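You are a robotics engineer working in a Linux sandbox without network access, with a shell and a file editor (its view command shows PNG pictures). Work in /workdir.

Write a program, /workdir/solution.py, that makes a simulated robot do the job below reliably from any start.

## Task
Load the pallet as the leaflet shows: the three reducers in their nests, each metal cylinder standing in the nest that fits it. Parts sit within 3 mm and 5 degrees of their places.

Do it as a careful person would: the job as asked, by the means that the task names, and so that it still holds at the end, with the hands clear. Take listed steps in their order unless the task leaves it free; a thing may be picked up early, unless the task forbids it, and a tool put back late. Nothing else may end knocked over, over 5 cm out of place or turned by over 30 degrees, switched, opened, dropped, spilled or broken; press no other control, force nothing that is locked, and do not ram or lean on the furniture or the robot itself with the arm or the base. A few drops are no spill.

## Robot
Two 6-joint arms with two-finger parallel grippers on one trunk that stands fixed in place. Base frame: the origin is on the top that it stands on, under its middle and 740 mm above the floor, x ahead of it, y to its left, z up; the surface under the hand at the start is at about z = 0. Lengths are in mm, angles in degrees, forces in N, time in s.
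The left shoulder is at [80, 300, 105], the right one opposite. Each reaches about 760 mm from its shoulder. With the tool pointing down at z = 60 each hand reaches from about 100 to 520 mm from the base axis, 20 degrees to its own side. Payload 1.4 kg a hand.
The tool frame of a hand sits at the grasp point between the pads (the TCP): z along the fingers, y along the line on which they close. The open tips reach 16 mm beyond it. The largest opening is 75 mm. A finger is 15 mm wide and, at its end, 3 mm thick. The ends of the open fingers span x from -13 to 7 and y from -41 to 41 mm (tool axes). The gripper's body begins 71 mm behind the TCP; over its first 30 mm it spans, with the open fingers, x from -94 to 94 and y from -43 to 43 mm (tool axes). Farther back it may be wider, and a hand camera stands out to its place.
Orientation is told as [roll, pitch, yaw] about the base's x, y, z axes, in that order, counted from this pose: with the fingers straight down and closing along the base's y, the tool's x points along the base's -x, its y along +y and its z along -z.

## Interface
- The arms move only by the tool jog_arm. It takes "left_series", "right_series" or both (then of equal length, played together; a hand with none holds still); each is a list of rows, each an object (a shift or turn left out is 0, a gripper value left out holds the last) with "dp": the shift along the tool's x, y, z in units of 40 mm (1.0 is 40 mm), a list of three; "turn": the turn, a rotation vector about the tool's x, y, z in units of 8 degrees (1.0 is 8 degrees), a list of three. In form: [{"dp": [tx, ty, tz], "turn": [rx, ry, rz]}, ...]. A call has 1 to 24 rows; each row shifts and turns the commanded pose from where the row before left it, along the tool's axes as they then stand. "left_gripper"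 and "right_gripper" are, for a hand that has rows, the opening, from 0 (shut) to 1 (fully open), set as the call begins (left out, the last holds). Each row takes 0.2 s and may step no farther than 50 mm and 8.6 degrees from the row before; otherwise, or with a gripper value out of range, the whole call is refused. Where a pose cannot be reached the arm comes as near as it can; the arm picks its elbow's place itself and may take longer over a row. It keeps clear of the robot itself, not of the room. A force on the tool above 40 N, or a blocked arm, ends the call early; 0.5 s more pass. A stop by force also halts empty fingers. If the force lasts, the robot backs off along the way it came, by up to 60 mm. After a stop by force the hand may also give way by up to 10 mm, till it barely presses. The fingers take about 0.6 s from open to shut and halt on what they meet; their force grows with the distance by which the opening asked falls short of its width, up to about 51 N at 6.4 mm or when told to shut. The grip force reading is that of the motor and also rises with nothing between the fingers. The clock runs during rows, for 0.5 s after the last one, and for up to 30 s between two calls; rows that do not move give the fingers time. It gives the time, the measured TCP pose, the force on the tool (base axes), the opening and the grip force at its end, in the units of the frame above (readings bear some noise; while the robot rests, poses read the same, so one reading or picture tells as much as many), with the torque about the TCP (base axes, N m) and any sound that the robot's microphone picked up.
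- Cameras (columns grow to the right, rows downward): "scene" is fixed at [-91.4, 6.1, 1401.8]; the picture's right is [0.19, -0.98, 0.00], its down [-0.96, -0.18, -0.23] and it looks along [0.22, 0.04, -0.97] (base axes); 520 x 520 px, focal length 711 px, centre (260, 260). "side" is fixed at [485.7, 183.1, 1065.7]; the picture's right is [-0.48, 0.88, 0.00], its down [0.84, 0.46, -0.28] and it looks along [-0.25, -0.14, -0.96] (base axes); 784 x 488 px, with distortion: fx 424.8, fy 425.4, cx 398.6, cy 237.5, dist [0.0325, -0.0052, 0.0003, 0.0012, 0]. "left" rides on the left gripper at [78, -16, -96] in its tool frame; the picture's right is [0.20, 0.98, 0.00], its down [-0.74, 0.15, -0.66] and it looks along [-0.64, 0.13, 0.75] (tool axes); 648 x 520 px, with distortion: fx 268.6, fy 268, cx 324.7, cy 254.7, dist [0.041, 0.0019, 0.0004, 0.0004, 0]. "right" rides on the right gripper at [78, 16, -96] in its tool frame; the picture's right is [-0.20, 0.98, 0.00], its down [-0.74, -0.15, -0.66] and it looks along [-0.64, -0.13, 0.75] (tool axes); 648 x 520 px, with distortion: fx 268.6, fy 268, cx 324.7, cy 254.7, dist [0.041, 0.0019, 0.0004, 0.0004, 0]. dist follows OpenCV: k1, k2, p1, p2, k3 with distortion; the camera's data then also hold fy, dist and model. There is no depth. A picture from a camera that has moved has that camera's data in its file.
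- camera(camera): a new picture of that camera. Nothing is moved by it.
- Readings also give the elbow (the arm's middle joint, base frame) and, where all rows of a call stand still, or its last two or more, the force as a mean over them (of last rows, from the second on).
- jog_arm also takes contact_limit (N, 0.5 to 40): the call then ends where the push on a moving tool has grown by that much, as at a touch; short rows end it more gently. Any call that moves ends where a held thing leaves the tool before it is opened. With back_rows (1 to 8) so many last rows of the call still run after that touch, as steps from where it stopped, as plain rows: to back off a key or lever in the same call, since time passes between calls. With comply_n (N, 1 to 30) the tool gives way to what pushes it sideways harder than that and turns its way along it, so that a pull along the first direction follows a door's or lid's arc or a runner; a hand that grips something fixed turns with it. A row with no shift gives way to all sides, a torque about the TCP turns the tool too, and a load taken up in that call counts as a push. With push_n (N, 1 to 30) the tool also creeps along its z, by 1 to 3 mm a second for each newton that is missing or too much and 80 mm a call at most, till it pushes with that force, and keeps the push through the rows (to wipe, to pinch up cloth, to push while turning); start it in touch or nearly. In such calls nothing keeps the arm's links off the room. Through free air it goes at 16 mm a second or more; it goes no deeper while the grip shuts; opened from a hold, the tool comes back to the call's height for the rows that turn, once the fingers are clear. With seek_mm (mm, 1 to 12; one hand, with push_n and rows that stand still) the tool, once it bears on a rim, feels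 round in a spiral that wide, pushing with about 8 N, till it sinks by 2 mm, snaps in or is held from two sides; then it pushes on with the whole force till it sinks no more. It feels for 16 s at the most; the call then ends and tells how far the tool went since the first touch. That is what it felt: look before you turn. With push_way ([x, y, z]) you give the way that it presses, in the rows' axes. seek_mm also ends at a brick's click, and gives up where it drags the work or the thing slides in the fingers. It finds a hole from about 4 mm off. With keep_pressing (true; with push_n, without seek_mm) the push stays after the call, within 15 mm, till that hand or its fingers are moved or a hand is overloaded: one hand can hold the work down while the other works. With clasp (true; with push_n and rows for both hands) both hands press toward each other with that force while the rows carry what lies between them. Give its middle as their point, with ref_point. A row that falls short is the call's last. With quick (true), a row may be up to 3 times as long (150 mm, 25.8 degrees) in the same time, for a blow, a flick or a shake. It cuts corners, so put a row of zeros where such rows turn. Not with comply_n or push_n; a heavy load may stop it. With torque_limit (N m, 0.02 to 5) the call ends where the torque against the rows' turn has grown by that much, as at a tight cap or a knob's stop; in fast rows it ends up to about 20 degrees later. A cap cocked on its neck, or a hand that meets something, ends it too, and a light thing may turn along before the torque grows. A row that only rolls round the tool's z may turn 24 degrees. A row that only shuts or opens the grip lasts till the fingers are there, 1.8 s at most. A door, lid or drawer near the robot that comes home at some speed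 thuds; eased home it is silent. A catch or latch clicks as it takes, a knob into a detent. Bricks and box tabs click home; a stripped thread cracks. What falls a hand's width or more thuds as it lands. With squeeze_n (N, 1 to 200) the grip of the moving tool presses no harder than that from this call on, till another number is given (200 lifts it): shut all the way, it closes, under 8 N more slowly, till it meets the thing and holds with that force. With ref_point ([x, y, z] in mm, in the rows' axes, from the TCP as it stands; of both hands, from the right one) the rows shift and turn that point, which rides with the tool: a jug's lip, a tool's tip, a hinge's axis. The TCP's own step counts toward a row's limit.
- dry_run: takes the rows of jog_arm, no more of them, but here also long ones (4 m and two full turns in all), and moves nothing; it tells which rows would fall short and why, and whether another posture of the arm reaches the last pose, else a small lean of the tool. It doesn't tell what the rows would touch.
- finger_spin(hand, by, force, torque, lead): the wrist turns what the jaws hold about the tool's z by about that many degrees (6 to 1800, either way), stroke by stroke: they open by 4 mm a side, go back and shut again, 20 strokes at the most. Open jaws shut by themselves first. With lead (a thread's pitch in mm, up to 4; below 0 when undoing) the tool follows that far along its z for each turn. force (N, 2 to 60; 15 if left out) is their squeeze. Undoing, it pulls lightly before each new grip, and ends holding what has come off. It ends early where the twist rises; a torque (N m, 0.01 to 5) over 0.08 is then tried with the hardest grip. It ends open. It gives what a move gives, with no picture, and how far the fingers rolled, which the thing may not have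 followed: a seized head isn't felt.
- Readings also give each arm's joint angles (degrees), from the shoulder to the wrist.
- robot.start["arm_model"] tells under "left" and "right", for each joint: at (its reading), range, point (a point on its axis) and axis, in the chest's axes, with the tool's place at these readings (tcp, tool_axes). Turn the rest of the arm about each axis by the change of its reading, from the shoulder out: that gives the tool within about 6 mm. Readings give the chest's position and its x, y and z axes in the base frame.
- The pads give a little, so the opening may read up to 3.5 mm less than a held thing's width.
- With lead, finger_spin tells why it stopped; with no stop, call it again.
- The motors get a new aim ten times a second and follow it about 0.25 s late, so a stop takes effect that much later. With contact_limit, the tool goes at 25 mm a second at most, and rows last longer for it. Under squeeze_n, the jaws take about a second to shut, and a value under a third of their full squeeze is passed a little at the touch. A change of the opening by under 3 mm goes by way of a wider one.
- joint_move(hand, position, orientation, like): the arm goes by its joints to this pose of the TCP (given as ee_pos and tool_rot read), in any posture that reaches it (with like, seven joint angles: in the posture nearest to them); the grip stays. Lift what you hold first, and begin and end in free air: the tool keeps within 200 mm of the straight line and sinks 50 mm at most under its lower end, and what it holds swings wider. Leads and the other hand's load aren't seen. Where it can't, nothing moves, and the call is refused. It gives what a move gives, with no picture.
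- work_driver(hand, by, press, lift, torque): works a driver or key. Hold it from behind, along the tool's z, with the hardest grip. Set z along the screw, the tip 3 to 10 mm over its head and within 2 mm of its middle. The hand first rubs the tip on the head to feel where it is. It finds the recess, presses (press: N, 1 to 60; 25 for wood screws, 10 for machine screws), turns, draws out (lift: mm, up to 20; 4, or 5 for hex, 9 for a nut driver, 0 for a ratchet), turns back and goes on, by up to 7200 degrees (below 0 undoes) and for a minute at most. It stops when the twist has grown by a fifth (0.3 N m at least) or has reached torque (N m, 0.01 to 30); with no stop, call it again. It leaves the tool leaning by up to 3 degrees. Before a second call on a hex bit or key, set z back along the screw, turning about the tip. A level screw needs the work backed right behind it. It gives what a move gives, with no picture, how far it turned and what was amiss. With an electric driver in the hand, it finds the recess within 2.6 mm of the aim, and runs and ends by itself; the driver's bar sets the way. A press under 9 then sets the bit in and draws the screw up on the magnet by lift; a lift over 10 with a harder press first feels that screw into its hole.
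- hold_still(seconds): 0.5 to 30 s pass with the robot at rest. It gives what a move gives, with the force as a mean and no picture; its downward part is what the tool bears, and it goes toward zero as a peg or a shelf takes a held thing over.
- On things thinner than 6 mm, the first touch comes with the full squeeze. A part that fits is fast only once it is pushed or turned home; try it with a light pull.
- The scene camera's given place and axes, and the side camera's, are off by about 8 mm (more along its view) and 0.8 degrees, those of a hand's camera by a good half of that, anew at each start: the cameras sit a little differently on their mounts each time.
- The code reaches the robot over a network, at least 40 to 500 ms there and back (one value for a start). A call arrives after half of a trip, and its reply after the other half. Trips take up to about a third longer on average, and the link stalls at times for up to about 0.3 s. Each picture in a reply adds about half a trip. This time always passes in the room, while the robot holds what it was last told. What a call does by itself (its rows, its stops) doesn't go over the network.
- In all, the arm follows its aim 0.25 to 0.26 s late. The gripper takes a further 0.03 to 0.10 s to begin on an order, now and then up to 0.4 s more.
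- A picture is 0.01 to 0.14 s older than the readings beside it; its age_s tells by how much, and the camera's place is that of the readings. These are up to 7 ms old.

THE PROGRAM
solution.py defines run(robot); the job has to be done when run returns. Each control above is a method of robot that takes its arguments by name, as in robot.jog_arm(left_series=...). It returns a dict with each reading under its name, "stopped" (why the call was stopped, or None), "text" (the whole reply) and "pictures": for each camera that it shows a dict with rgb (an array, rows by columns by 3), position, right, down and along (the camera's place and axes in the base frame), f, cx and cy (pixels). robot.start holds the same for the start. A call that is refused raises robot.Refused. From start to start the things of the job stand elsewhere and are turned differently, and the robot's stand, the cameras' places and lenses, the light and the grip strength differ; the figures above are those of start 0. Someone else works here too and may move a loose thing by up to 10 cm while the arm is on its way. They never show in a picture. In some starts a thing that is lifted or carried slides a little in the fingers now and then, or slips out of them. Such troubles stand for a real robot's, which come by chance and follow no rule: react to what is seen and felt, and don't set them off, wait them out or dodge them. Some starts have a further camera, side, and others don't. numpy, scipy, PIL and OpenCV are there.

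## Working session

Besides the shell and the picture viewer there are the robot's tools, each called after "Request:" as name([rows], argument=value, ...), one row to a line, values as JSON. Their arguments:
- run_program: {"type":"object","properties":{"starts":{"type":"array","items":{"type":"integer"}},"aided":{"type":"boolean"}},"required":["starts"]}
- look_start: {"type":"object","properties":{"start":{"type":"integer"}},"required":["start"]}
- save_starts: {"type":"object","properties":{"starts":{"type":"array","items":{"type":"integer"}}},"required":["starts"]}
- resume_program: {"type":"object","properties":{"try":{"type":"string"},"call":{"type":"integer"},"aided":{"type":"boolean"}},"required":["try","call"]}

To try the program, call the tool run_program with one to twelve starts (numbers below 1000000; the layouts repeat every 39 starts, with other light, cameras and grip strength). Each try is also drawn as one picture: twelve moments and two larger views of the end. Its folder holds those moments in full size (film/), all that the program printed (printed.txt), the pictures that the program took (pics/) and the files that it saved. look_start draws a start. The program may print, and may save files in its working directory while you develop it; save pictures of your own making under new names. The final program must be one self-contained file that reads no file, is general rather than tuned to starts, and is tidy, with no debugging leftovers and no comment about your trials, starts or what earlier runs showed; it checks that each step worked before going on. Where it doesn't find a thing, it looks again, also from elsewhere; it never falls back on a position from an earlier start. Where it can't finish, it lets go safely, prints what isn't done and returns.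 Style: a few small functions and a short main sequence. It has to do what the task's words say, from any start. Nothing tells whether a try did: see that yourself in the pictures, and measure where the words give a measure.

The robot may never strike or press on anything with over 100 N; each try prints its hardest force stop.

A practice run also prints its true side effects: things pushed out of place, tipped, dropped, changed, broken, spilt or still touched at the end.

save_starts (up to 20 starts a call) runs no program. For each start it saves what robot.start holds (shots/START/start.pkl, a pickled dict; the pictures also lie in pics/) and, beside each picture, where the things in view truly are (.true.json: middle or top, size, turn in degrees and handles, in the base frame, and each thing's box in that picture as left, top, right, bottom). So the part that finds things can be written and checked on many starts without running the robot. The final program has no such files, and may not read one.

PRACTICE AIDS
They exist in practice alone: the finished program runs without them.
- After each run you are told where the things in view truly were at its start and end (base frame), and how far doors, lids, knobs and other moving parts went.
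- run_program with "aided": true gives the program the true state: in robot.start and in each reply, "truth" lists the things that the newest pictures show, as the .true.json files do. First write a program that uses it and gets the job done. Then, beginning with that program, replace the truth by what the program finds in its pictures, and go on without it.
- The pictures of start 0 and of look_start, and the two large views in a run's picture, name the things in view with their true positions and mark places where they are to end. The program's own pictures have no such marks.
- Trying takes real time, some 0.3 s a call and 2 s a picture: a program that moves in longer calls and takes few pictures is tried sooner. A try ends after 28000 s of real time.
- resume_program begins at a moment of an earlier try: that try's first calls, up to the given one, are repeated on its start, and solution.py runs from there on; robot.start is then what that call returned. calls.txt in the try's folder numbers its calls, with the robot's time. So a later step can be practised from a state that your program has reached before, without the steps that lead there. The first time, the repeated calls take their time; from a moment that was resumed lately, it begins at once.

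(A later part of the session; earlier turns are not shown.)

```bash
cd /workdir && cat src/70*.py src/80*.py
```

```text
# ---------------------------------------------------------------- calibration and survey

OFFSET_DOUBT = np.array([1, 1, 1, 3, 3, 1.5])
MOUNT_DOUBT = np.array([1, 1, 1.5, 0.4, 0.4, 0.4])
FOUND = 0.4    # the least score of a part that is really there
PLAY = np.array([0.8, 0.8, 0.8, 0.2, 0.2, 0.2])    # of a hand camera's pose around what the calibration predicts


def calibrate_mount(arm, views):
    """Finds the camera's true place on the hand from where the open fingers lie in its pictures."""
    view = copy(arm.first_view)
    view.image = np.percentile([seen.image for seen in views], 85, axis=0).astype(np.float32)
    view.pose, view.hidden = arm.given_mount, view.border
    fingers = finger_outline(arm.opening)
    shifts = [np.arange(-12, 13, 2), np.arange(-12, 13, 2), np.arange(-15, 16, 5), 0, 0, 0]
    frame = view.search(lambda eye: fingers, np.eye(4), view.pose, shifts, blur=2)
    fit = view.fit(lambda eye: fingers, frame, (5, 5, 5, 0.4, 0.4, 0.4), reaches=(5, 4, 3, 2), signed=True)
    arm.mount = inv(fit.frame) @ arm.given_mount
    return fit.share


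def sight_pallet(view, pallet, turn):
    """Fits the pallet in a picture whose camera may be turned by so many degrees from its believed pose."""
    turns = np.linspace(-turn, turn, 2 * int(turn) + 1)
    pallet = view.search(pallet_outline, pallet, view.pose, [0, 0, 0, turns, turns, turns[::3] / 2], blur=2)
    return view.fit(pallet_outline, pallet, (30, 30, 30, 4, 4, 4), view.pose, (7, 6, 4, 3, 2, 2), signed=True)


def calibrate_arms(cell, sightings):
    """Finds the joints' offsets, the cameras' mounts and the pallet's place that agree best with all sightings."""
    mounts, pallet = [arm.mount for arm in cell.arms], cell.pallet

    def misses(guess):
        cell.pallet = pallet @ flat_pose(*guess[:3])
        result = []
        for arm, mount, (offsets, change) in zip(cell.arms, mounts, guess[3:].reshape(2, 2, 6)):
            arm.offsets, arm.mount = offsets, mount @ pose(change[:3], change[3:])
            result += [offsets / OFFSET_DOUBT, change / MOUNT_DOUBT]
        for view, seen, weight in sightings:
            miss = cell.pallet @ inv(seen)
            miss = inv(forward(view.arm.side, view.readings + view.arm.offsets) @ view.arm.mount) @ miss
            result.append(weight @ np.r_[miss[:3, 3], rotation_vector(miss)])
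        return np.concatenate(result)

    rough = least_squares(misses, np.zeros(27), loss="soft_l1", f_scale=2)
    return misses(least_squares(misses, rough.x, loss="cauchy", f_scale=2).x)


def sightings_of(pallet, views, turn):
    sightings = []
    for view in views:
        view.update()
        if view.sight(apply(pallet, list(NESTS.values()))).sum() > 0.8:
            fit = sight_pallet(view, pallet, turn)
            if fit.share > 0.7 and fit.count > 180:
                spread = 4 * inv(fit.weight + 1e-6 * np.eye(6)) + np.diag(PLAY ** 2)
                sightings.append((view, inv(view.pose) @ fit.frame, np.linalg.cholesky(inv(spread)).T))
    return sightings


def sweep(cell, count):
    """Hand camera pictures of all of the table that is within reach."""
    views, spots = [], TABLE[::5, ::5].reshape(-1, 3)
    for arm in cell.arms:
        near = (norm((spots - arm_base(arm.side))[:, :2], axis=1) < 600) & (spots[:, 1] * SIDES[arm.side] > -50)
        views += cell.look_around(arm, spots[near], count)
    return views


def find_pallet(cell, views):
    """Looks for the pallet with the fixed cameras, with the arms in other poses, and at last in these views."""
    guesses = [guess_pallet(view) for view in cell.fixed_views()]
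    for arm in cell.arms * 2:
        if max(score for score, _ in guesses) < 4.2:
            cell.look_around(arm, TABLE[40:41, 160], 1, choice=20)
            guesses += [guess_pallet(view) for view in cell.fixed_views()]
    if max(score for score, _ in guesses) < 4.2:
        guesses += [guess_pallet(view) for view in views]
    score, cell.pallet = max(guesses, key=lambda guess: guess[0])
    if score < 2.5:
        raise Trouble("the pallet was not found")


def calibrate(cell, views):
    """Calibrates both arms on the pallet, and adds the pictures that it takes for this to views."""
    for arm in cell.arms:
        calibrate_mount(arm, [view for view in views if view.arm is arm])
    sightings = sightings_of(cell.pallet, views, 9)
    for arm in cell.arms[::-1]:
        for attempt in range(8):
            if attempt < 2 or sum(view.arm is arm for view, _, _ in sightings) < 3:
                views += cell.look_around(arm, apply(cell.pallet, [*NESTS.values(), BAR[1]]), 1, choice=60)
                sightings += sightings_of(cell.pallet, views[-1:], 9)
    if len({view.arm for view, _, _ in sightings}) < 2:
        raise Trouble("a hand camera does not see the pallet")
    calibrate_arms(cell, sightings)
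    for view in views:
        view.update()


def resting_poses(cell, part, spots):
    """Random middles and axes of a part's body over these spots: standing or lying, and by the pallet also leaning."""
    random, (length, height) = cell.random, part.body
    headings = random.uniform(0, np.pi, 14 * len(spots))
    middles = [spots + z * UP for z in {height, length / 2}] + [np.tile(spots, (14, 1)) + part.radius * UP]
    axes = [np.tile(UP, (len(spots), 1))] * (len(middles) - 1) + [np.c_[np.cos(headings), np.sin(headings), 0 * headings]]
    on_pallet = np.tile(spots[(abs(apply(inv(cell.pallet), spots)[:, :2]) < (PLATE_LENGTH / 2 + 30, 85)).all(1)], (300, 1))
    middles.append(on_pallet + random.uniform(10, NEST_TOP + 18 + height, (len(on_pallet), 1)) * UP)
    axes.append(unit(random.normal(size=on_pallet.shape) * (1, 1, 1.5)))
    return np.concatenate(middles), np.concatenate(axes)


def locate(cell, part, views, spots):
    """The best score of a part in any pose over these spots, and that pose. The best poses are varied and tried again."""
    middles, axes = resting_poses(cell, part, spots)
    length, height = part.body
    for spread in (4, 4, 3, 3, 2, 2, 1.5, 1, 0.5):
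        lowest = middles[:, 2] - part.radius * norm(axes[:, :2], axis=1) - length / 2 * abs(axes[:, 2])
        room = cell.gaps(balls(middles, min(part.radius, length / 2)), cell.own_nest(part))
        middles, axes = (values[(lowest > -10) & (room > -8)] for values in (middles, axes))
        scores = evidence(views, part, middles, axes, blur=max(spread / 2, 1))
        best = np.argsort(-scores)[:int(100 * spread)]
        changes = cell.random.normal(size=(2, 30, len(best), 3)) * spread * np.linspace(0, 1, 30)[:, None, None]
        middles, axes = (middles[best] + changes[0]).reshape(-1, 3), unit(axes[best] + changes[1] / 25).reshape(-1, 3)
    frame = pointing(middles[0], axes[0] * np.copysign(1, axes[0, 2])) @ pose(-height * UP)
    if part.bore:
        frame = max(frame, part.turned_over(frame), key=lambda frame: sum(barrel_shown(view, part, frame) for view in views))
    log("locate", scores.max(), frame[:3, 3], frame[:3, 2])
    return scores.max(), pose((*frame[:2, 3], 0)) if lean(frame) < 10 and frame[2, 3] < 10 else frame


def barrel_shown(view, part, frame):
    """How well a picture shows a reducer's narrow end where this pose has it."""
    edges = part.all_edges(apply(inv(frame), view.eye))
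    return view.agreement(view.edge_field(1.5), placed(frame, edges[edges[:, 0, 2] < part.rim - 1]))[0].sum()


def find_part(cell, part, near):
    """Finds a part however it stands or lies: by close looks around this point, and else all over the table."""
    cell.places.pop(part, None)
    spots, overview = TABLE.reshape(-1, 3), []
    spots = spots[cdist(spots, [arm_base(side) for side in SIDES]).min(1) < 650]
    for attempt in range(6):
        distance = norm((spots - near)[:, :2], axis=1)
        around = spots[distance < (60 if attempt else 130)]
        score, frame = locate(cell, part, cell.look_around(cell.nearest_arm(near), around[::9], 4), around)
        if score > FOUND:
            return cell.note(part, frame)
        spots = spots[distance > (25 if attempt else 0)]
        overview += sweep(cell, 5) if attempt % 2 == 0 else []
        near = locate(cell, part, overview, spots)[1][:3, 3]
    raise Trouble(f"the {part.name} was not found")


def survey(cell):
    """Calibrates the arms and finds the pallet, the leaflet and all parts."""
    for arm in cell.arms:
        arm.move(PARKED)
    views = sweep(cell, 8)
    find_pallet(cell, views)
    calibrate(cell, views)
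    cell.leaflet = find_leaflet(views)
    for part in sorted(PARTS, key=lambda part: (part.hue is None, -part.radius)):
        free = cell.gaps(balls(TABLE + 5 * UP, part.radius - 10)).reshape(TABLE.shape[:2]) > 0
        score, spot = find_standing(views, part, free)
        log("standing", part.name, score, spot)
        if score > FOUND:
            cell.note(part, pose(spot))
        else:
            find_part(cell, part, spot)


# ---------------------------------------------------------------- choosing arm and grip

TILTS = (-3, 4, 11, 18, 25, 32, 39)
CARRY_HEIGHT, LOOK_DISTANCE, RELAY_COST = 115.0, 115.0, 4.0


@dataclass
class Stance:
    """How an arm holds a part that stands somewhere."""
    cost: float
    arm: Arm
    frame: np.ndarray    # the part's pose
    grip: np.ndarray     # the tool's pose in that

    @property
    def tool(self):
        return self.frame @ self.grip

    def backed(self, distance):
        """The joint angles with the tool drawn back along its fingers."""
        return self.arm.raised(self.tool @ pose((0, 0, -distance)), 0)

    def lifted(self, height=CARRY_HEIGHT):
        """The joint angles with the part's foot so high above the table."""
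        return self.arm.raised(self.tool, height - self.frame[2, 3])


def cramped(spots):
    """Which spots are so near the robot's body that the arms may refuse to go there."""
    return cdist(spots[:, :2], FIXTURES[:, :2]).min(1) < 190


def best_stance(cell, arm, part, foot, grip):
    """The way to turn the hand about a part that keeps it clearest of the joints' stops and of other things."""
    in_nest = foot[2] > PLATE_TOP / 2
    but = [part, "pallet", *(other for other in cell.seated if other.nest == part.nest)] if in_nest else [part]
    best, ahead = Stance(np.inf, arm, pose(foot), grip), bearing(foot - arm_base(arm.side))
    for turn in sorted(range(-110, 111, 10), key=abs):
        stance = Stance(abs(turn) / 70, arm, pose(foot, (0, 0, ahead + turn)), grip)
        low = [inverse(arm.side, pose(height * UP) @ stance.tool) for height in (part.rim + 12 if in_nest else 20, 0)]
        if stance.cost > best.cost or min(map(arm.room, low)) < 4:
            continue
        high = [stance.backed(LOOK_DISTANCE), stance.lifted(), stance.backed(45)]
        if min(map(arm.room, high)) < 3:
            continue
        gap = min(cell.clearance(arm, joints, part.opening, but) for joints in high + low)
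        stance.cost += 50 / gap + 15 / min(map(arm.room, low)) if gap > 3 else np.inf
        if stance.cost < best.cost and (not cramped(foot[None]) or arm.allows([tucked(high[0])] + high + low)):
            best = stance
    return best


def best_transfer(cell, part, start, goal, arms):
    """The cheapest way for one of these arms to take a part from start to goal: its cost and first stance."""
    options = []
    for arm in arms:
        for tilt in TILTS:
            stance = best_stance(cell, arm, part, start, part.grip(tilt))
            if stance.cost < np.inf:
                options.append((stance.cost + best_stance(cell, arm, part, goal, stance.grip).cost + abs(tilt - 18) / 8, stance))
    return min(options, key=lambda option: option[0], default=(np.inf, None))


def open_spots(cell, part, arms):
    """Free spots of the table, the roomiest and handiest for these arms first."""
    spots = TABLE[30:115:4, 60:-60:4].reshape(-1, 3)
    room = cell.gaps(np.insert(spots + 5 * UP, 3, part.radius, axis=1), [part])
    stretch = np.max([abs(norm((spots - arm_base(arm.side))[:, :2], axis=1) - 300) for arm in arms], 0)
    order = np.argsort(stretch / 60 + 100 / np.maximum(room, 1))
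    return spots[order][(room[order] > 15) & ~cramped(spots[order])]


def plan(cell, part):
    """The stance for picking a part up, and where to set it down on the way, if no arm does well in one go."""
    start, seat = cell.feet[part], cell.seat(part)
    cost, stance = best_transfer(cell, part, start, seat, cell.arms)
    options = [(cost, stance, None)]
    if cost > 3 * RELAY_COST:
        giver, taker = (best_transfer(cell, part, foot, foot, cell.arms)[1] for foot in (start, seat))
        for spot in open_spots(cell, part, [giver.arm, taker.arm])[:24:3] if giver and taker else []:
            cost, stance = best_transfer(cell, part, start, spot, [giver.arm])
            options.append((cost + best_transfer(cell, part, spot, seat, [taker.arm])[0] + RELAY_COST, stance, spot))
    cost, stance, spot = min(options, key=lambda option: option[0])
    if cost == np.inf:
        raise Trouble(f"no arm can take the {part.name} to its nest")
    return stance, spot
```

```bash
cd /workdir && cat src/85*.py src/90*.py dev/tail_dev.py
```

```text
# ---------------------------------------------------------------- picking and placing

def track(view, part, frame, in_front):
    """Fits a part that stands within a few millimetres of frame."""
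    pivot, shifts = frame @ pose(part.height / 2 * UP), np.arange(-6, 7, 2)
    frame = view.search(part.outline, frame, pivot, [shifts, shifts, shifts[1::2] / 2, 0, 0, 0], blur=1)
    return view.fit(part.outline, frame, (5, 5, 3, 0.4, 0.4, 0.01), pivot, (4, 3, 2, 2), in_front=in_front)


def spot_part(cell, view, part, frame):
    """The pose of a part in a picture from some way off; it may have been moved since it was last seen."""
    shifts = np.stack(np.meshgrid(*[np.arange(-135, 136, 3.0)] * 2, 0), -1).reshape(-1, 3)
    spots = frame[:3, 3] + shifts
    possible = (norm(shifts, axis=1) < 15) | cell.free(spots, part.radius - 10, [part])
    shifts = shifts[possible & view.shows(spots + part.height * UP)]
    scores = likeness(view, part, frame[:3, 3] + shifts) - 0.1 * (norm(shifts, axis=1) > 15)
    if scores.max(initial=0) < 0.2:
        raise Trouble(f"the {part.name} is no longer where it was seen")
    log("spot", scores.max(), shifts[scores.argmax()])
    return pose(shifts[scores.argmax()]) @ frame


def approach(cell, part, stance):
    """Steers the open fingers around a part by sight; gives False if it stands too far off for this stance."""
    arm = stance.arm
    cell.park(cell.other(arm))
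    arm.set_opening(part.opening)
    cell.travel(arm, stance.backed(LOOK_DISTANCE))
    view = arm.look()
    stance.frame = spot_part(cell, view, part, stance.frame)
    if norm(stance.frame[:3, 3] - cell.feet[part]) > 25:
        cell.note(part, stance.frame[:3, 3])
        return False
    for step in range(6):
        fit = track(view, part, stance.frame, cell.tubes(but=[part]))
        log("pick", fit.share, fit.frame[:3, 3], (inv(view.tool) @ fit.frame @ stance.grip)[:3, 3])
        if fit.share < 0.3:
            raise Trouble(f"the {part.name} is no longer where it was seen")
        stance.frame = pose(fit.frame[:3, 3] - stance.frame[:3, 3]) @ stance.frame
        distance = norm(stance.tool[:3, 3] - view.tool[:3, 3])
        if distance < 1.6 + 0.3 * step:
            return True
        if step == 0:
            arm.reach(stance.backed(45), tolerance=6)
        else:
            if distance > 30:
                arm.reach(stance.backed(20), tolerance=4)
            arm.reach(stance.backed(0), tolerance=1.5)
        view = arm.look()
    raise Trouble(f"the fingers did not get around the {part.name}")


def take(cell, part, stance):
    """Closes the fingers on a part and lifts it."""
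    arm = stance.arm
    arm.set_opening(0)
    log("grip", arm.opening, 2 * part.radius)
    if not -5 < arm.opening - 2 * part.radius < 2:
        raise Trouble(f"the fingers did not close on the {part.name}")
    arm.part, arm.held, arm.empty_lag = part, inv(stance.grip), arm.lag.copy()
    del cell.feet[part]
    arm.move(stance.lifted(55), pace=0.5)
    arm.reach(stance.lifted(), tolerance=8, pace=1)


def look_with_load(arm):
    """A picture that measures anew how the part sits in the fingers, and then has that part masked."""
    view, part = arm.look(), arm.part
    bare = copy(view)
    bare.hidden = view.border
    frame = view.tool @ arm.held
    pivot = pose(view.tool[:3, 3] - frame[:3, 3]) @ frame
    slides = [np.arange(-9, 10, 1.5), 0, np.arange(-18, 7, 1.5), 0, np.arange(-12, 13, 3), 0]
    stayed, slid = (bare.fit(part.outline, start, (3, 1, 3, 0.4, 1.5, 0.01), pivot, (5, 3, 2, 2))
                    for start in (frame, bare.search(part.outline, frame, pivot, slides, blur=1)))
    fit = slid if slid.share > stayed.share + 0.1 else stayed
    log("held", stayed.share, slid.share, (inv(frame) @ fit.frame)[:3, 3], rotation_vector(inv(frame) @ fit.frame))
    if fit.share < 0.3:
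        raise Trouble(f"the {part.name} is not seen in the fingers")
    arm.held = inv(view.tool) @ fit.frame
    view.hide(apply(fit.frame, part.rims(16)))
    return view


def track_pallet(view, pallet, nest, load):
    """Fits the pallet with this load in a close picture of one nest."""
    outline, pivot, shifts = partial(pallet_outline, load=load), pallet @ pose(nest), np.arange(-12, 13, 2)
    frame = view.search(outline, pallet, pivot, [shifts, shifts, shifts[4:9:2], 0, 0, 0], blur=1)
    fit = view.fit(outline, frame, (4, 4, 3, 0.5, 0.5, 1), pivot, (5, 3, 2, 2))
    log("pallet", fit.share, fit.count, (inv(pallet) @ fit.frame @ pose(nest))[:3, 3] - nest, rotation_vector(inv(pallet) @ fit.frame))
    return fit


def carry(cell, arm, foot):
    """Takes the held part to above this place; gives the pose in which it is to stand there."""
    stance = best_stance(cell, arm, arm.part, foot, inv(arm.held))
    if stance.cost == np.inf:
        raise Trouble(f"the {arm.part.name} cannot be set down as it is held")
    cell.travel(arm, stance.lifted())
    return stance.frame


def lower(arm, floor, beyond):
    """Lowers the held part to the level of floor, never aiming far below where it is; gives the height it got to."""
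    start = arm.tool

    def height(tool):
        return (inv(floor) @ tool @ arm.held)[2, 3]

    for step in range(6):
        aim = max(height(arm.tool) - 15 - 2 * step, -beyond)
        arm.move(inverse(arm.side, pose((aim - height(start)) * floor[:3, 2]) @ start), pace=0.15, free=False)
        log("   lower", aim, (inv(floor) @ arm.tool @ arm.held)[:3, 3])
        if aim == -beyond:
            break
    return height(arm.tool)


def let_go(cell, arm, foot):
    """Opens the fingers and draws them back a little."""
    arm.set_opening(arm.part.opening)
    cell.note(arm.part, foot)
    arm.part, arm.lag = None, arm.empty_lag
    arm.move(arm.raised(arm.tool @ pose((0, 0, -45)), 0), pace=0.6)


def back_off(arm):
    """Raises the hand till its fingers are above all parts."""
    rise = CARRY_HEIGHT + 15 - arm.tool[2, 3]
    if rise > 0:
        arm.move(arm.raised(arm.tool @ pose((0, 0, -rise)), 10))


def set_down(cell, arm, spot):
    """Stands the held part on the table."""
    frame = carry(cell, arm, spot)
    for height in (45, 16):
        look_with_load(arm)
        arm.reach(arm.raised(frame @ inv(arm.held), height), tolerance=3)
    lower(arm, frame, beyond=14)
    arm.move(arm.joints, free=False)
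    let_go(cell, arm, spot)
    back_off(arm)


def line_up(cell, arm, pallet, aim):
    """Brings the held part by sight to just over aim, its pose on the pallet; gives the pallet's pose as last seen."""
    part = arm.part
    for step in range(12):
        view = look_with_load(arm)
        fit = track_pallet(view, pallet, NESTS[part.nest], cell.seated)
        if fit.share > 0.5 and fit.count > 40:
            pallet = fit.frame
        elif step > 0 or view.shows(apply(pallet @ aim, part.rims())).all():
            raise Trouble("the pallet is no longer where it was seen")
        now = inv(pallet @ aim) @ view.tool @ arm.held
        miss, height, lean = norm(now[:2, 3]), now[2, 3] - part.rim, np.degrees(np.arccos(now[2, 2]))
        log("   line", now[:3, 3], lean, arm.opening)
        if height < 9 and miss < 1 + 0.15 * step and lean < 3:
            return pallet
        far = height > 40 or miss > 12 or lean > 6
        tool = pallet @ aim @ inv(arm.held)
        if lean < 2.5 and not far:
            tool = pose((pallet @ aim - view.tool @ arm.held)[:3, 3]) @ view.tool
        arm.reach(arm.raised(tool, part.rim + (20 if far else 5)), tolerance=3 if far else 1)
    raise Trouble(f"the {part.name} could not be lined up")


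def insert(cell, arm):
    """Lines the held part up over its nest and lowers it in; if it sticks, it aims a little differently."""
    part, pallet = arm.part, cell.pallet
    seat = inv(pallet) @ carry(cell, arm, cell.seat(part))
    for ahead in (0, 1.5, -1.5, 0):
        pallet = line_up(cell, arm, pallet, seat @ pose((ahead, 0, 0)))
        over = arm.joints
        if lower(arm, pallet @ seat, beyond=4) < 5:
            let_go(cell, arm, cell.seat(part))
            return pallet
        arm.move(over, pace=0.3, free=False)
    raise Trouble(f"the {part.name} does not go into its nest")


def is_seated(view, pallet, part, load):
    """Whether a picture shows this part down in its nest."""
    seat = pallet @ pose(NESTS[part.nest])
    fit = view.fit(partial(seated_outline, part=part, load=load), pallet, (0.7, 0.7, 4, 0.7, 0.7, 0.01), seat, (4, 3, 2, 2))
    miss = inv(seat) @ fit.frame @ pose(NESTS[part.nest])
    log("seated", part.name, fit.share, fit.count, miss[:3, 3])
    return fit.share > 0.45 and norm(miss[:3, 3] - UP) < 3


def confirm(cell, arm, part, pallet):
    """Counts a part that was just let go as loaded if it is seen in its nest, and takes the hand away."""
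    view, load = arm.look(), cell.seated + [part]
    if is_seated(view, track_pallet(view, pallet, NESTS[part.nest], load).frame, part, load):
        cell.seated = load
    back_off(arm)


# ---------------------------------------------------------------- the job

def recover(cell, part):
    """After a trouble: leaves both hands empty and raised."""
    for arm in cell.arms:
        if arm.part and arm.opening > 2 * arm.part.radius - 6:
            arm.move(arm.raised(arm.tool, max(CARRY_HEIGHT - (arm.tool @ arm.held)[2, 3], 0)), pace=0.5)
            set_down(cell, arm, open_spots(cell, arm.part, [arm])[0])
        else:
            arm.part, arm.lag = None, arm.empty_lag if arm.part else arm.lag
            cell.feet.pop(part, None)
            arm.set_opening(max(arm.opening, part.opening))
            back_off(arm)


def load(cell, part):
    """Takes one part to its nest, with as many tries as are reasonable."""
    for _ in range(8):
        try:
            if part not in cell.feet:
                find_part(cell, part, sweep(cell, 6))
            stance, spot = plan(cell, part)
            log("PLAN", part.name, stance.arm.side, stance.cost, spot)
            if not approach(cell, part, stance):
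                continue
            take(cell, part, stance)
            if spot is None:
                confirm(cell, stance.arm, part, insert(cell, stance.arm))
            else:
                set_down(cell, stance.arm, spot)
            if part in cell.seated:
                return
        except Trouble as trouble:
            print(f"Trying again: {trouble}.")
            recover(cell, part)
    raise Trouble(f"the {part.name} could not be loaded")


def run(robot):
    cell = Cell(robot)
    try:
        survey(cell)
        for part in PARTS:
            load(cell, part)
        for arm in cell.arms:
            cell.park(arm)
    except Trouble as trouble:
        print(f"Stopped: {trouble}.")
    missing = [part.name for part in PARTS if part not in cell.seated]
    print("Not done: " + ", ".join(missing) if missing else "The pallet is loaded.")


import pickle
_LOG=[]
def log(*a):
    f=lambda x:(np.array2string(x,precision=1,suppress_small=True,floatmode='fixed') if isinstance(x,np.ndarray) else f'{x:.2f}' if isinstance(x,(float,np.floating)) else str(x))
    _LOG.append(f'[{len(_SPY.log)}] '+' '.join(map(f,a)))
class Spy:
    def __init__(s,robot): s.r=robot;s.start=robot.start;s.log=[];s.Refused=robot.Refused
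    def __getattr__(s,n):
        def f(**k):
            r=getattr(s.r,n)(**k);s.log.append((n,k,{a:({c:{x:y for x,y in q.items() if x!='rgb'} for c,q in b.items()} if a=='pictures' else b) for a,b in r.items()}))
            if r.get('stopped'):log('STOP',r['time'],r['text'].split('\n')[-1])
            return r
        return f
_run=run;_print=print
def print(*a): log('PRINT',*a);_print(*a)
def run(robot):
    global _SPY
    _SPY=Spy(robot)
    try: _run(_SPY)
    finally:
        open('trace.txt','w').write('\n'.join(_LOG))
        pickle.dump((_SPY.start,_SPY.log),open('log.pkl','wb'))
```

```bash
cd /workdir && cat dev/ed.py dev/sol.py dev/replay.py dev/t_loc.py dev/summ.py dev/t_plan.py dev/t_parts.py; ls runs shots | head -80
```

```text
def sub(p,*pairs):
    p='/workdir/'+p;s=open(p).read()
    for a,b in pairs:
        assert a in s,(p,a)
        s=s.replace(a,b)
    open(p,'w').write(s)
def between(p,a,b,new):
    p='/workdir/'+p;s=open(p).read();i=s.index(a);j=s.index(b,i) if b else len(s)
    open(p,'w').write(s[:i]+new+s[j:])
import glob as _g
exec(compile(''.join(open(f).read() for f in sorted(_g.glob('/workdir/src/*.py'))),'/workdir/solution.py','exec'))
import pickle
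def log(*a): pass
np.set_printoptions(suppress=True,linewidth=200,precision=2)
def overlay(view,edges,im=None,sc=1,col=(0,255,0)):
    if im is None: im=cv2.resize((255*(view.image[:,:,::-1].clip(0,255)/255)**.7).astype(np.uint8),None,fx=sc,fy=sc,interpolation=cv2.INTER_CUBIC)
    px=view.pixels(edges[:,0]);hid=view.sample(view.hidden,px)
    for p,h in zip(px,hid): cv2.circle(im,(int((p[0]+.5)*sc),int((p[1]+.5)*sc)),1 if sc>1 else 0,(0,0,255) if h else col,-1)
    return im
def sheet(ims,cols,name='a'):
    H=max(i.shape[0] for i in ims);W=max(i.shape[1] for i in ims)
    ims=[cv2.copyMakeBorder(i,0,H-i.shape[0],0,W-i.shape[1],0) for i in ims]
    while len(ims)%cols: ims.append(ims[0]*0)
    cv2.imwrite(f'/workdir/view/{name}.png',np.vstack([np.hstack(ims[i:i+cols]) for i in range(0,len(ims),cols)]))
from sol import *
from cam import truth
import glob
class R: pass
def load_run(s,run=None):
    f=sorted(glob.glob(f'/workdir/runs/{run or "0*"}_start{s}/log.pkl'))[-1]
    r=R();r.start,log=pickle.load(open(f,'rb'));cell=Cell(r);fixed=[];views=[]
    A={a.side:a for a in cell.arms}
    for n,k,rep in log:
        if n=='camera':
            c=k['camera'];p=rep['pictures'][c]
            if c in A:
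                a=A[c];a.readings=inverse(c,camera_pose(p)@inv(a.given_mount));views.append(HandView(p,a))
            else: fixed.append(View(p))
        elif 'left_ee_pos' in rep:
            for a in cell.arms:a.read(rep)
    return cell,fixed,views
def ready(s):
    cell,fixed,views=load_run(s);tr=truth(s)
    cell.pallet,cell.leaflet,C=pickle.load(open(f'/tmp/cal{s}.pkl','rb'))
    for a,c in zip(cell.arms,C):a.offsets,a.mount=c
    for v in views:v.update()
    t=tr['loading'];X=cell.pallet@inv(flat_pose(*t['centre'][:2],t['yaw']))
    true={p:apply(X,[*tr[p.name.split()[0]]['centre'][:2],0]) for p in PARTS}
    return cell,fixed,views,true
def load_log(d):
    d=sorted(glob.glob(f'/workdir/runs/{d}*'))[-1]
    st,lg=pickle.load(open(d+'/log.pkl','rb'))
    files=[f for f in sorted(glob.glob(d+'/pics/*.png'),key=lambda f:int(f.split('/')[-1].split('_')[0])) if not f.split('/')[-1].startswith('000')];i=0
    for n,k,r in lg:
        for c,q in r.get('pictures',{}).items():
            assert files[i].endswith(c+'.png');q['file']=files[i];i+=1
    return st,lg
def with_rgb(r):
    r=dict(r);r['pictures']={c:dict(q,rgb=cv2.imread(q['file'])[:,:,::-1]) for c,q in r.get('pictures',{}).items()};return r
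class Player:
    """Returns logged replies in order."""
    class Refused(Exception): pass
    def __init__(s,d): s.start,s.log=load_log(d);s.i=0
    def __getattr__(s,n):
        def f(**k):
            m,kk,r=s.log[s.i];s.i+=1
            assert m==n,(s.i,m,n);return with_rgb(r)
        return f
# t_loc.py run part from to: locate() on the hand pictures of these calls, compared with the truth
from replay import *
import sys,time,os
def state(d,upto):
    """calibration of a run, by replaying its own solution's survey"""
    f=f'/tmp/state_{d}.pkl'
    if not os.path.exists(f):
        src=open(sorted(glob.glob(f'/workdir/runs/{d}*'))[-1]+'/solution.py').read().split('\nimport pickle\n')[0]
        G={'log':lambda*a:None,'__name__':'__main__'};exec(src,G);c=G['Cell'](Player(d));G['survey'](c)
        pl={p.name:(v if v.ndim==2 else pose(v)) for p,v in getattr(c,'places',getattr(c,'feet',None)).items()}
        pickle.dump((c.pallet,c.leaflet,[(a.offsets,a.mount) for a in c.arms],pl),open(f,'wb'))
    st,lg=load_log(d);r=R();r.start=st;cell=Cell(r)
    cell.pallet,cell.leaflet,C,pl=pickle.load(open(f,'rb'))
    for a,c in zip(cell.arms,C):a.offsets,a.mount=c
    for p in PARTS: cell.note(p,pl[p.name])
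    return cell,lg
def hand_views(cell,lg,lo,hi):
    A={a.side:a for a in cell.arms};views=[]
    for i,(n,k,rep) in enumerate(lg,1):
        if 'left_ee_pos' in rep:
            for a in cell.arms:a.read(rep)
        if lo<=i<=hi and n=='camera' and k['camera'] in A:
            a=A[k['camera']];p=with_rgb(rep)['pictures'][a.side]
            a.readings=inverse(a.side,camera_pose(p)@inv(a.given_mount));views.append(HandView(p,a))
    return views
def show(views,part,frame,h=110):
    from t_set import crop
    return [crop(v,overlay(v,placed(frame,part.outline(apply(inv(frame),v.eye))),sc=2),apply(frame,[0,0,part.height/2]),h) for v in views]
if __name__=='__main__':
    ims=[]
    for d,nm,lo,hi,near in (('015_start7','copper',245,312,(359,-409,0)),('015_start10','green',150,212,(210,-73,0))):
        cell,lg=state(d,lo);part=[p for p in PARTS if p.name.startswith(nm)][0]
        for p in PARTS[:PARTS.index(part)]: cell.note(p,cell.seat(p));cell.seated.append(p)
        cell.places.pop(part);views=hand_views(cell,lg,lo,hi)
        near=np.array(near,float);arm=cell.nearest_arm(near)
        best=sorted([v for v in views if v.arm is arm],key=lambda v:-v.sight(near[None])[0])[:4]
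        spots=TABLE.reshape(-1,3);t=time.time()
        s,f=locate(cell,part,best,spots[norm(spots-near,axis=1)<130]);print(d,[round(v.sight(near[None])[0],2) for v in best],s,apply(f,[0,0,part.height/2]),f[:3,2],lean(f),time.time()-t)
        ims+=show(best,part,f)
        t=time.time();spots=spots[cdist(spots, [arm_base(side) for side in SIDES]).min(1) < 650]
        s,f=locate(cell,part,views[:10],spots);print('  all',s,apply(f,[0,0,part.height/2]),f[:3,2],time.time()-t)
    sheet(ims,4)
# short summary of runs: summ.py 015
import sys,glob,re,numpy as np
for d in sorted(glob.glob(f'/workdir/runs/{sys.argv[1]}*'),key=lambda d:int(d.split('start')[-1])):
    L=open(d+'/trace.txt').read().split('\n');g=lambda k:[l for l in L if re.match(r'\[\d+\] +'+k,l)]
    sh=lambda k,i:min([float(l.split()[i]) for l in g(k)],default=0)
    print(d.split('/')[-1],'plans',len(g('PLAN')),'picks',len(g('pick')),'lines',len(g('line')),'lowers',len(g('lower')),'minshare pick %.2f pallet %.2f held %.2f seated %.2f'%(sh('pick',2),sh('pallet',2),min([max(map(float,l.split()[2:4])) for l in g('held')],default=0),sh('seated',4)))
    for l in L:
        if re.search('STOP|Trying|Stopped|NOTE',l) or 'PLAN' in l and 'None' not in l: print('    ',l[:130])
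from sol import *
from cam import load,truth
import sys,time
class R: pass
for s in range(int(sys.argv[1]),39,2):
    r=R();r.start=load(s);cell=Cell(r);tr=truth(s);t0=time.time()
    for a in cell.arms:a.readings=PARKED
    t=tr['loading'];cell.pallet=flat_pose(*t['centre'][:2],t['yaw']);t=tr['leaflet'];cell.leaflet=flat_pose(*t['centre'][:2],t['yaw']+90)@pose((-96.5,0,0))
    for p in PARTS:cell.note(p,np.array([*tr[p.name.split()[0]]['centre'][:2],0.]))
    out=f'{s:2d}'
    for p in PARTS:
        out+=' |'
        for k in range(3):
            try:st,spot=plan(cell,p)
            except Trouble as e:out+=' FAIL '+p.name;break
            a=st.arm;e=best_stance(cell,a,p,cell.seat(p) if spot is None else spot,st.grip)
            tilt=np.degrees(np.arcsin(st.grip[0,2]));g=cell.clearance(a,inverse(a.side,st.backed(0)),p.opening,[p])
            out+=f' {a.side[0]}{tilt:.0f}:{st.cost:.0f}/{e.cost:.0f}'
            if spot is None:break
            cell.note(p,spot)
        cell.note(p,cell.seat(p));cell.seated.append(p)
    print(out,f'{time.time()-t0:.0f}s',flush=True)
from replay import *
import sys,time
for s in map(int,sys.argv[1:]):
    cell,fixed,views,true=ready(s);t0=time.time()
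    cell.width=800
    free=(cell.gaps(np.c_[TABLE.reshape(-1,3)+5*UP,np.zeros(TABLE.size//3)])>5).reshape(TABLE.shape[:2]);out=f'{s:2d}'
    N={p:norm(TABLE-true[p],axis=2)<30 for p in PARTS};any_=np.any(list(N.values()),0)
    for p in PARTS:
        E=evidence(views,p,free);near=N[p]
        b=np.unravel_index((E*near).argmax(),E.shape)
        out+=f' | {p.name[:3]} {E[b]:.2f} {(E*any_*~near).max():.2f} {(E*~any_).max():.2f} e{norm(TABLE[b]-true[p]):2.0f} w{sum(v.sight(true[p][None])[0] for v in views):.1f}'
    print(out)
runs:
003_start11
004_start0
005_start1
005_start14
005_start7
006_start7
007_start7
008_start14
009_start29
009_start5
010_start12
010_start13
010_start19
010_start2
010_start21
010_start24
010_start3
010_start32
010_start34
010_start36
010_start6
010_start9
011_start30
012_start1
013_start1
014_start2
014_start3
014_start4
014_start5
015_start10
015_start11
015_start6
015_start7
015_start8
015_start9

shots:
0
1
10
11
12
13
14
15
16
17
18
19
2
20
21
22
23
24
25
26
27
28
29
3
30
31
32
33
34
35
36
37
38
39
4
5
6
7
8
9
```

View /workdir/start0/pics/000_side.png

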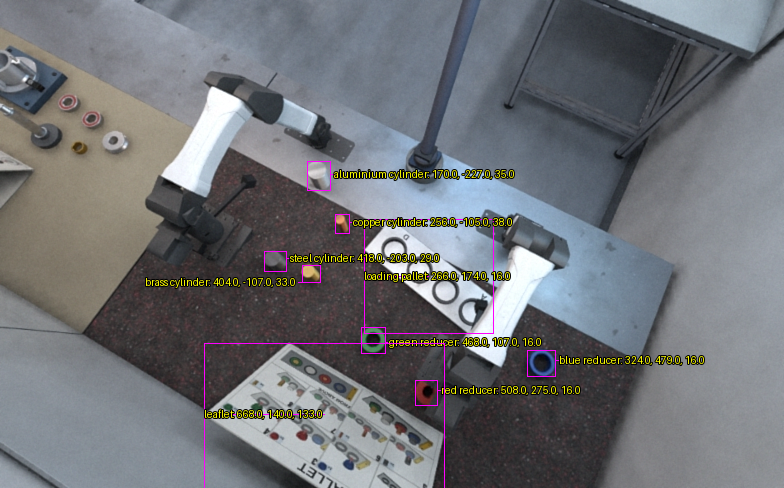

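```bash
cd /workdir && ls runs/015_start7 && cat runs/015_start7/trace.txt | sed -n 1,140p | cut -c1-150
```

```text
calls.txt
film
film.png
log.pkl
pics
printed.txt
solution.py
trace.txt
[48] PLAN blue reducer left 2.01 None
[51] spot 0.88 [0.0 3.0 0.0]
[51] pick 0.97 [326.1 282.5  -0.7] [ -4.2   0.5 115.6]
[53] pick 0.88 [326.4 282.9   0.3] [-2.2  1.0 44.8]
[56] pick 0.78 [327.2 282.6  -0.2] [ 0.2 -0.8  0.4]
[57] grip 56.10 58
[61] held 0.83 0.85 [-0.5 -0.5 -0.2] [ 0.1  1.4 -0.0]
[61] pallet 0.96 135 [ 2.5 -1.7  0.5] [0.0 0.1 0.4]
[61]    line [  1.6 -12.1 104.2] 2.81 56.10
[64] held 0.80 0.84 [-0.8 -0.0  0.5] [ 0.1  0.6 -0.0]
[64] pallet 0.85 106 [-0.9  1.2  2.0] [ 0.2  0.3 -0.3]
[64]    line [ 0.7  2.7 38.2] 0.46 56.10
[68] held 0.75 0.71 [-0.1  0.0 -0.0] [0.0 0.2 0.0]
[68] pallet 0.82 91 [-0.7  1.8  0.6] [ 0.2  0.1 -0.2]
[68]    line [-3.4  2.2 18.1] 1.33 56.10
[72] held 0.75 0.76 [-0.0  0.0 -0.0] [-0.0  0.0  0.0]
[72] pallet 0.86 97 [ 0.2 -0.5 -0.1] [-0.1  0.0  0.0]
[72]    line [-0.6 -0.7 22.9] 1.52 56.10
[73]    lower 7.92 [-0.7 -0.5  8.3]
[74]    lower -4 [-0.4 -0.2  0.5]
[77] pallet 0.81 153 [0.1 1.0 0.6] [ 0.1  0.2 -0.3]
[77] seated blue reducer 0.96 55 [-0.2  0.1 -0.1]
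[78] PLAN red reducer left 2.30 None
[81] spot 0.82 [-3.0  3.0  0.0]
[81] pick 0.92 [524.7 251.6  -3.6] [ -0.2  -3.9 115.9]
[84] pick 0.05 [523.0 251.2  -3.6] [ 4.0  0.3 45.7]
[84] PRINT Trying again: the red reducer is no longer where it was seen.
[113] PLAN red reducer left 1.97 None
[117] spot 0.70 [3.0 0.0 0.0]
[117] pick 0.91 [466.3 256.5  -1.6] [-10.5   1.3 119.8]
[119] pick 0.95 [465.7 255.3  -1.4] [ 2.0 -1.3 45.0]
[123] pick 0.72 [464.9 256.0  -0.8] [ 1.0 -0.3 -0.9]
[124] grip 56.10 58
[128] held 0.78 0.78 [-0.6 -0.2 -0.6] [ 0.2  0.5 -0.0]
[128] pallet 0.88 142 [-0.9 -1.2  2.1] [-0.0  0.4  0.2]
[128]    line [  2.2  -5.4 101.7] 0.67 56.10
[131] held 0.85 0.85 [-1.0 -0.3  0.4] [-0.1  0.3 -0.0]
[131] pallet 0.90 148 [-0.6  1.3  1.2] [ 0.4 -0.2  0.1]
[131]    line [ 0.3  2.4 37.3] 0.34 56.10
[135] held 0.81 0.81 [-0.5  0.1  0.2] [-0.1  0.2  0.0]
[135] pallet 0.86 114 [-0.2  0.2  0.2] [ 0.1 -0.0 -0.0]
[135]    line [-0.9  0.3 23.7] 0.31 56.10
[136]    lower 8.72 [ 1.9 -0.0 17.4]
[137]    lower 0.37 [ 1.6  0.2 16.8]
[138]    lower -2.18 [ 1.6 -0.2 16.3]
[139]    lower -4 [ 1.5  0.0 16.1]
[141] held 0.82 0.82 [-0.1 -0.0  0.1] [-0.0 -0.1  0.0]
[141] pallet 0.85 115 [ 0.4 -0.5 -0.0] [-0.0 -0.0  0.1]
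[141]    line [-0.7  0.2 23.8] 0.55 56.10
[142]    lower 8.75 [ 4.8  0.0 17.9]
[143]    lower 0.90 [10.1  0.5 17.7]
[144]    lower -1.34 [16.4 -0.3 18.0]
[145]    lower -2.95 [16.5  0.0 17.8]
[146]    lower -4 [16.7 -0.3 18.0]
[148] held 0.84 0.84 [-0.3 -0.0  0.2] [-0.0  0.3 -0.0]
[148] pallet 0.84 115 [-0.4  0.8  0.0] [-0.0  0.0 -0.1]
[148]    line [ 2.6  1.0 23.7] 0.65 56.10
[152] held 0.82 0.82 [-0.2  0.0  0.1] [ 0.1  0.2 -0.0]
[152] pallet 0.87 110 [ 0.2 -0.2  0.0] [-0.0  0.0 -0.0]
[152]    line [-0.2 -0.6 22.8] 0.53 56.10
[153]    lower 7.77 [-1.4 -1.0  7.6]
[154]    lower -4 [-1.4 -0.8  0.9]
[157] pallet 0.87 212 [-0.5  0.6 -0.1] [ 0.1  0.0 -0.2]
[157] seated red reducer 0.95 57 [-0.0  0.3  0.2]
[169] PLAN green reducer left 3.62 None
[172] spot 0.76 [-3.0  3.0  0.0]
[172] pick 0.97 [181.1 278.1   1.4] [  1.6   2.3 115.1]
[174] pick 0.93 [181.3 278.0   2.9] [-2.1 -2.5 44.5]
[177] pick 0.80 [182.0 277.6   3.2] [ 0.0 -0.7 -0.1]
[178] grip 56.80 58
[182] held 0.87 0.87 [-0.1 -0.3  0.2] [-0.0  0.4 -0.0]
[182] pallet 0.97 224 [-0.7  0.4  0.4] [0.1 0.1 0.0]
[182]    line [  0.9  -2.4 100.3] 0.28 56.80
[185] held 0.86 0.87 [-0.5 -0.1  0.5] [-0.1  0.7  0.0]
[185] pallet 0.97 121 [-0.9  1.2  1.1] [ 0.3 -0.1 -0.2]
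[185]    line [ 1.9  1.7 39.0] 0.12 56.80
[187] held 0.79 0.77 [-0.4  0.0  0.2] [-0.0  0.7  0.0]
[187] pallet 0.99 93 [ 0.0 -0.2  0.1] [ 0.1 -0.1  0.1]
[187]    line [-0.6 -0.4 23.9] 0.42 56.80
[188]    lower 8.87 [-0.3 -0.2  9.2]
[189]    lower -4 [-0.1 -0.4  1.3]
[192] pallet 0.96 231 [-0.1  0.1 -0.1] [-0.1  0.1 -0.2]
[192] seated green reducer 0.88 53 [0.1 0.3 0.3]
[193] PLAN steel cylinder right 1.59 None
[197] spot 0.64 [ 0.0 -3.0  0.0]
[197] pick 0.79 [ 292.9 -307.0    3.4] [ -2.2  -3.1 110.2]
[199] pick 0.59 [ 293.2 -306.8    2.7] [-1.5  1.8 46.8]
[202] pick 0.77 [ 293.7 -305.8    2.8] [-0.3  1.9  0.1]
[203] grip 39.60 40
[207] held 0.79 0.61 [ 0.3  0.7 -0.1] [-0.3 -0.1  0.0]
[207] pallet 0.91 373 [-0.8 -0.9  1.0] [-0.2  0.1 -0.1]
[207]    line [-0.5  3.1 99.2] 0.56 39.60
[210] held 0.78 0.78 [-0.3 -0.1  0.1] [-0.3  0.2  0.0]
[210] pallet 0.90 349 [0.1 0.3 0.8] [-0.0  0.0 -0.1]
[210]    line [ 3.3 -1.1 51.9] 0.20 39.60
[214] held 0.90 0.87 [-0.1 -0.1 -0.0] [-0.1  0.2  0.0]
[214] pallet 0.88 330 [0.2 0.0 0.3] [-0.0 -0.0 -0.0]
[214]    line [ 1.9 -0.8 37.4] 0.40 39.60
[216] held 0.88 0.89 [-0.1 -0.0  0.0] [-0.0  0.1 -0.0]
[216] pallet 0.90 328 [0.4 0.0 0.2] [0.0 0.1 0.1]
[216]    line [ 0.5 -0.3 36.4] 0.59 39.60
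[217]    lower 21.39 [ 3.1 -2.0 33.0]
[218]    lower 16.04 [ 3.2 -1.4 32.3]
[219]    lower 13.34 [ 3.3 -1.7 32.1]
[220]    lower 11.13 [ 3.5 -1.2 32.2]
[221]    lower 9.15 [ 3.5 -1.3 31.8]
[222]    lower 6.85 [ 3.5 -1.9 31.5]
[224] held 0.89 0.88 [ 0.0  0.0 -0.0] [-0.0  0.2  0.0]
[224] pallet 0.90 325 [ 0.1 -0.0 -0.3] [0.0 0.0 0.0]
[224]    line [ 0.0  0.4 36.4] 0.74 39.60
[225]    lower 21.39 [-1.8  0.5 21.3]
[226]    lower 4.28 [-2.2  1.2  4.8]
[227]    lower -4 [-2.2  1.5  2.3]
[230] pallet 0.88 332 [-1.1  0.5 -0.4] [ 0.1  0.0 -0.2]
[230] seated steel cylinder 0.94 47 [-0.1  0.7  2.0]
[231] PLAN copper cylinder right 1.30 None
[234] spot 0.75 [0.0 0.0 0.0]
[234] pick 0.92 [ 347.3 -419.3    3.1] [ -1.4   0.5 113.1]
[236] pick 0.99 [ 347.3 -419.2    3.3] [-1.4  1.6 45.3]
[239] pick 0.80 [ 347.5 -419.1    3.0] [0.1 2.1 0.9]
[240] grip 24.60 25.00
[242] STOP 400.40 stopped in row 1 (right hand): the held thing left the tool; the commanded pose is now the measured one
[243] PRINT Trying again: the right arm was stopped: stopped in row 1 (right hand): the held thing left the tool; the commanded pose is now the measur
[313] PRINT Trying again: the copper cylinder was not found.
[382] PRINT Trying again: the copper cylinder was not found.
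[451] PRINT Trying again: the copper cylinder was not found.
[515] PRINT Trying again: the copper cylinder was not found.
[585] PRINT Trying again: the copper cylinder was not found.
[653] PRINT Trying again: the copper cylinder was not found.
[717] PRINT Trying again: the copper cylinder was not found.
[719] PRINT Stopped: the copper cylinder could not be loaded.
[719] PRINT Not done: copper cylinder, aluminium cylinder, brass cylinder
```

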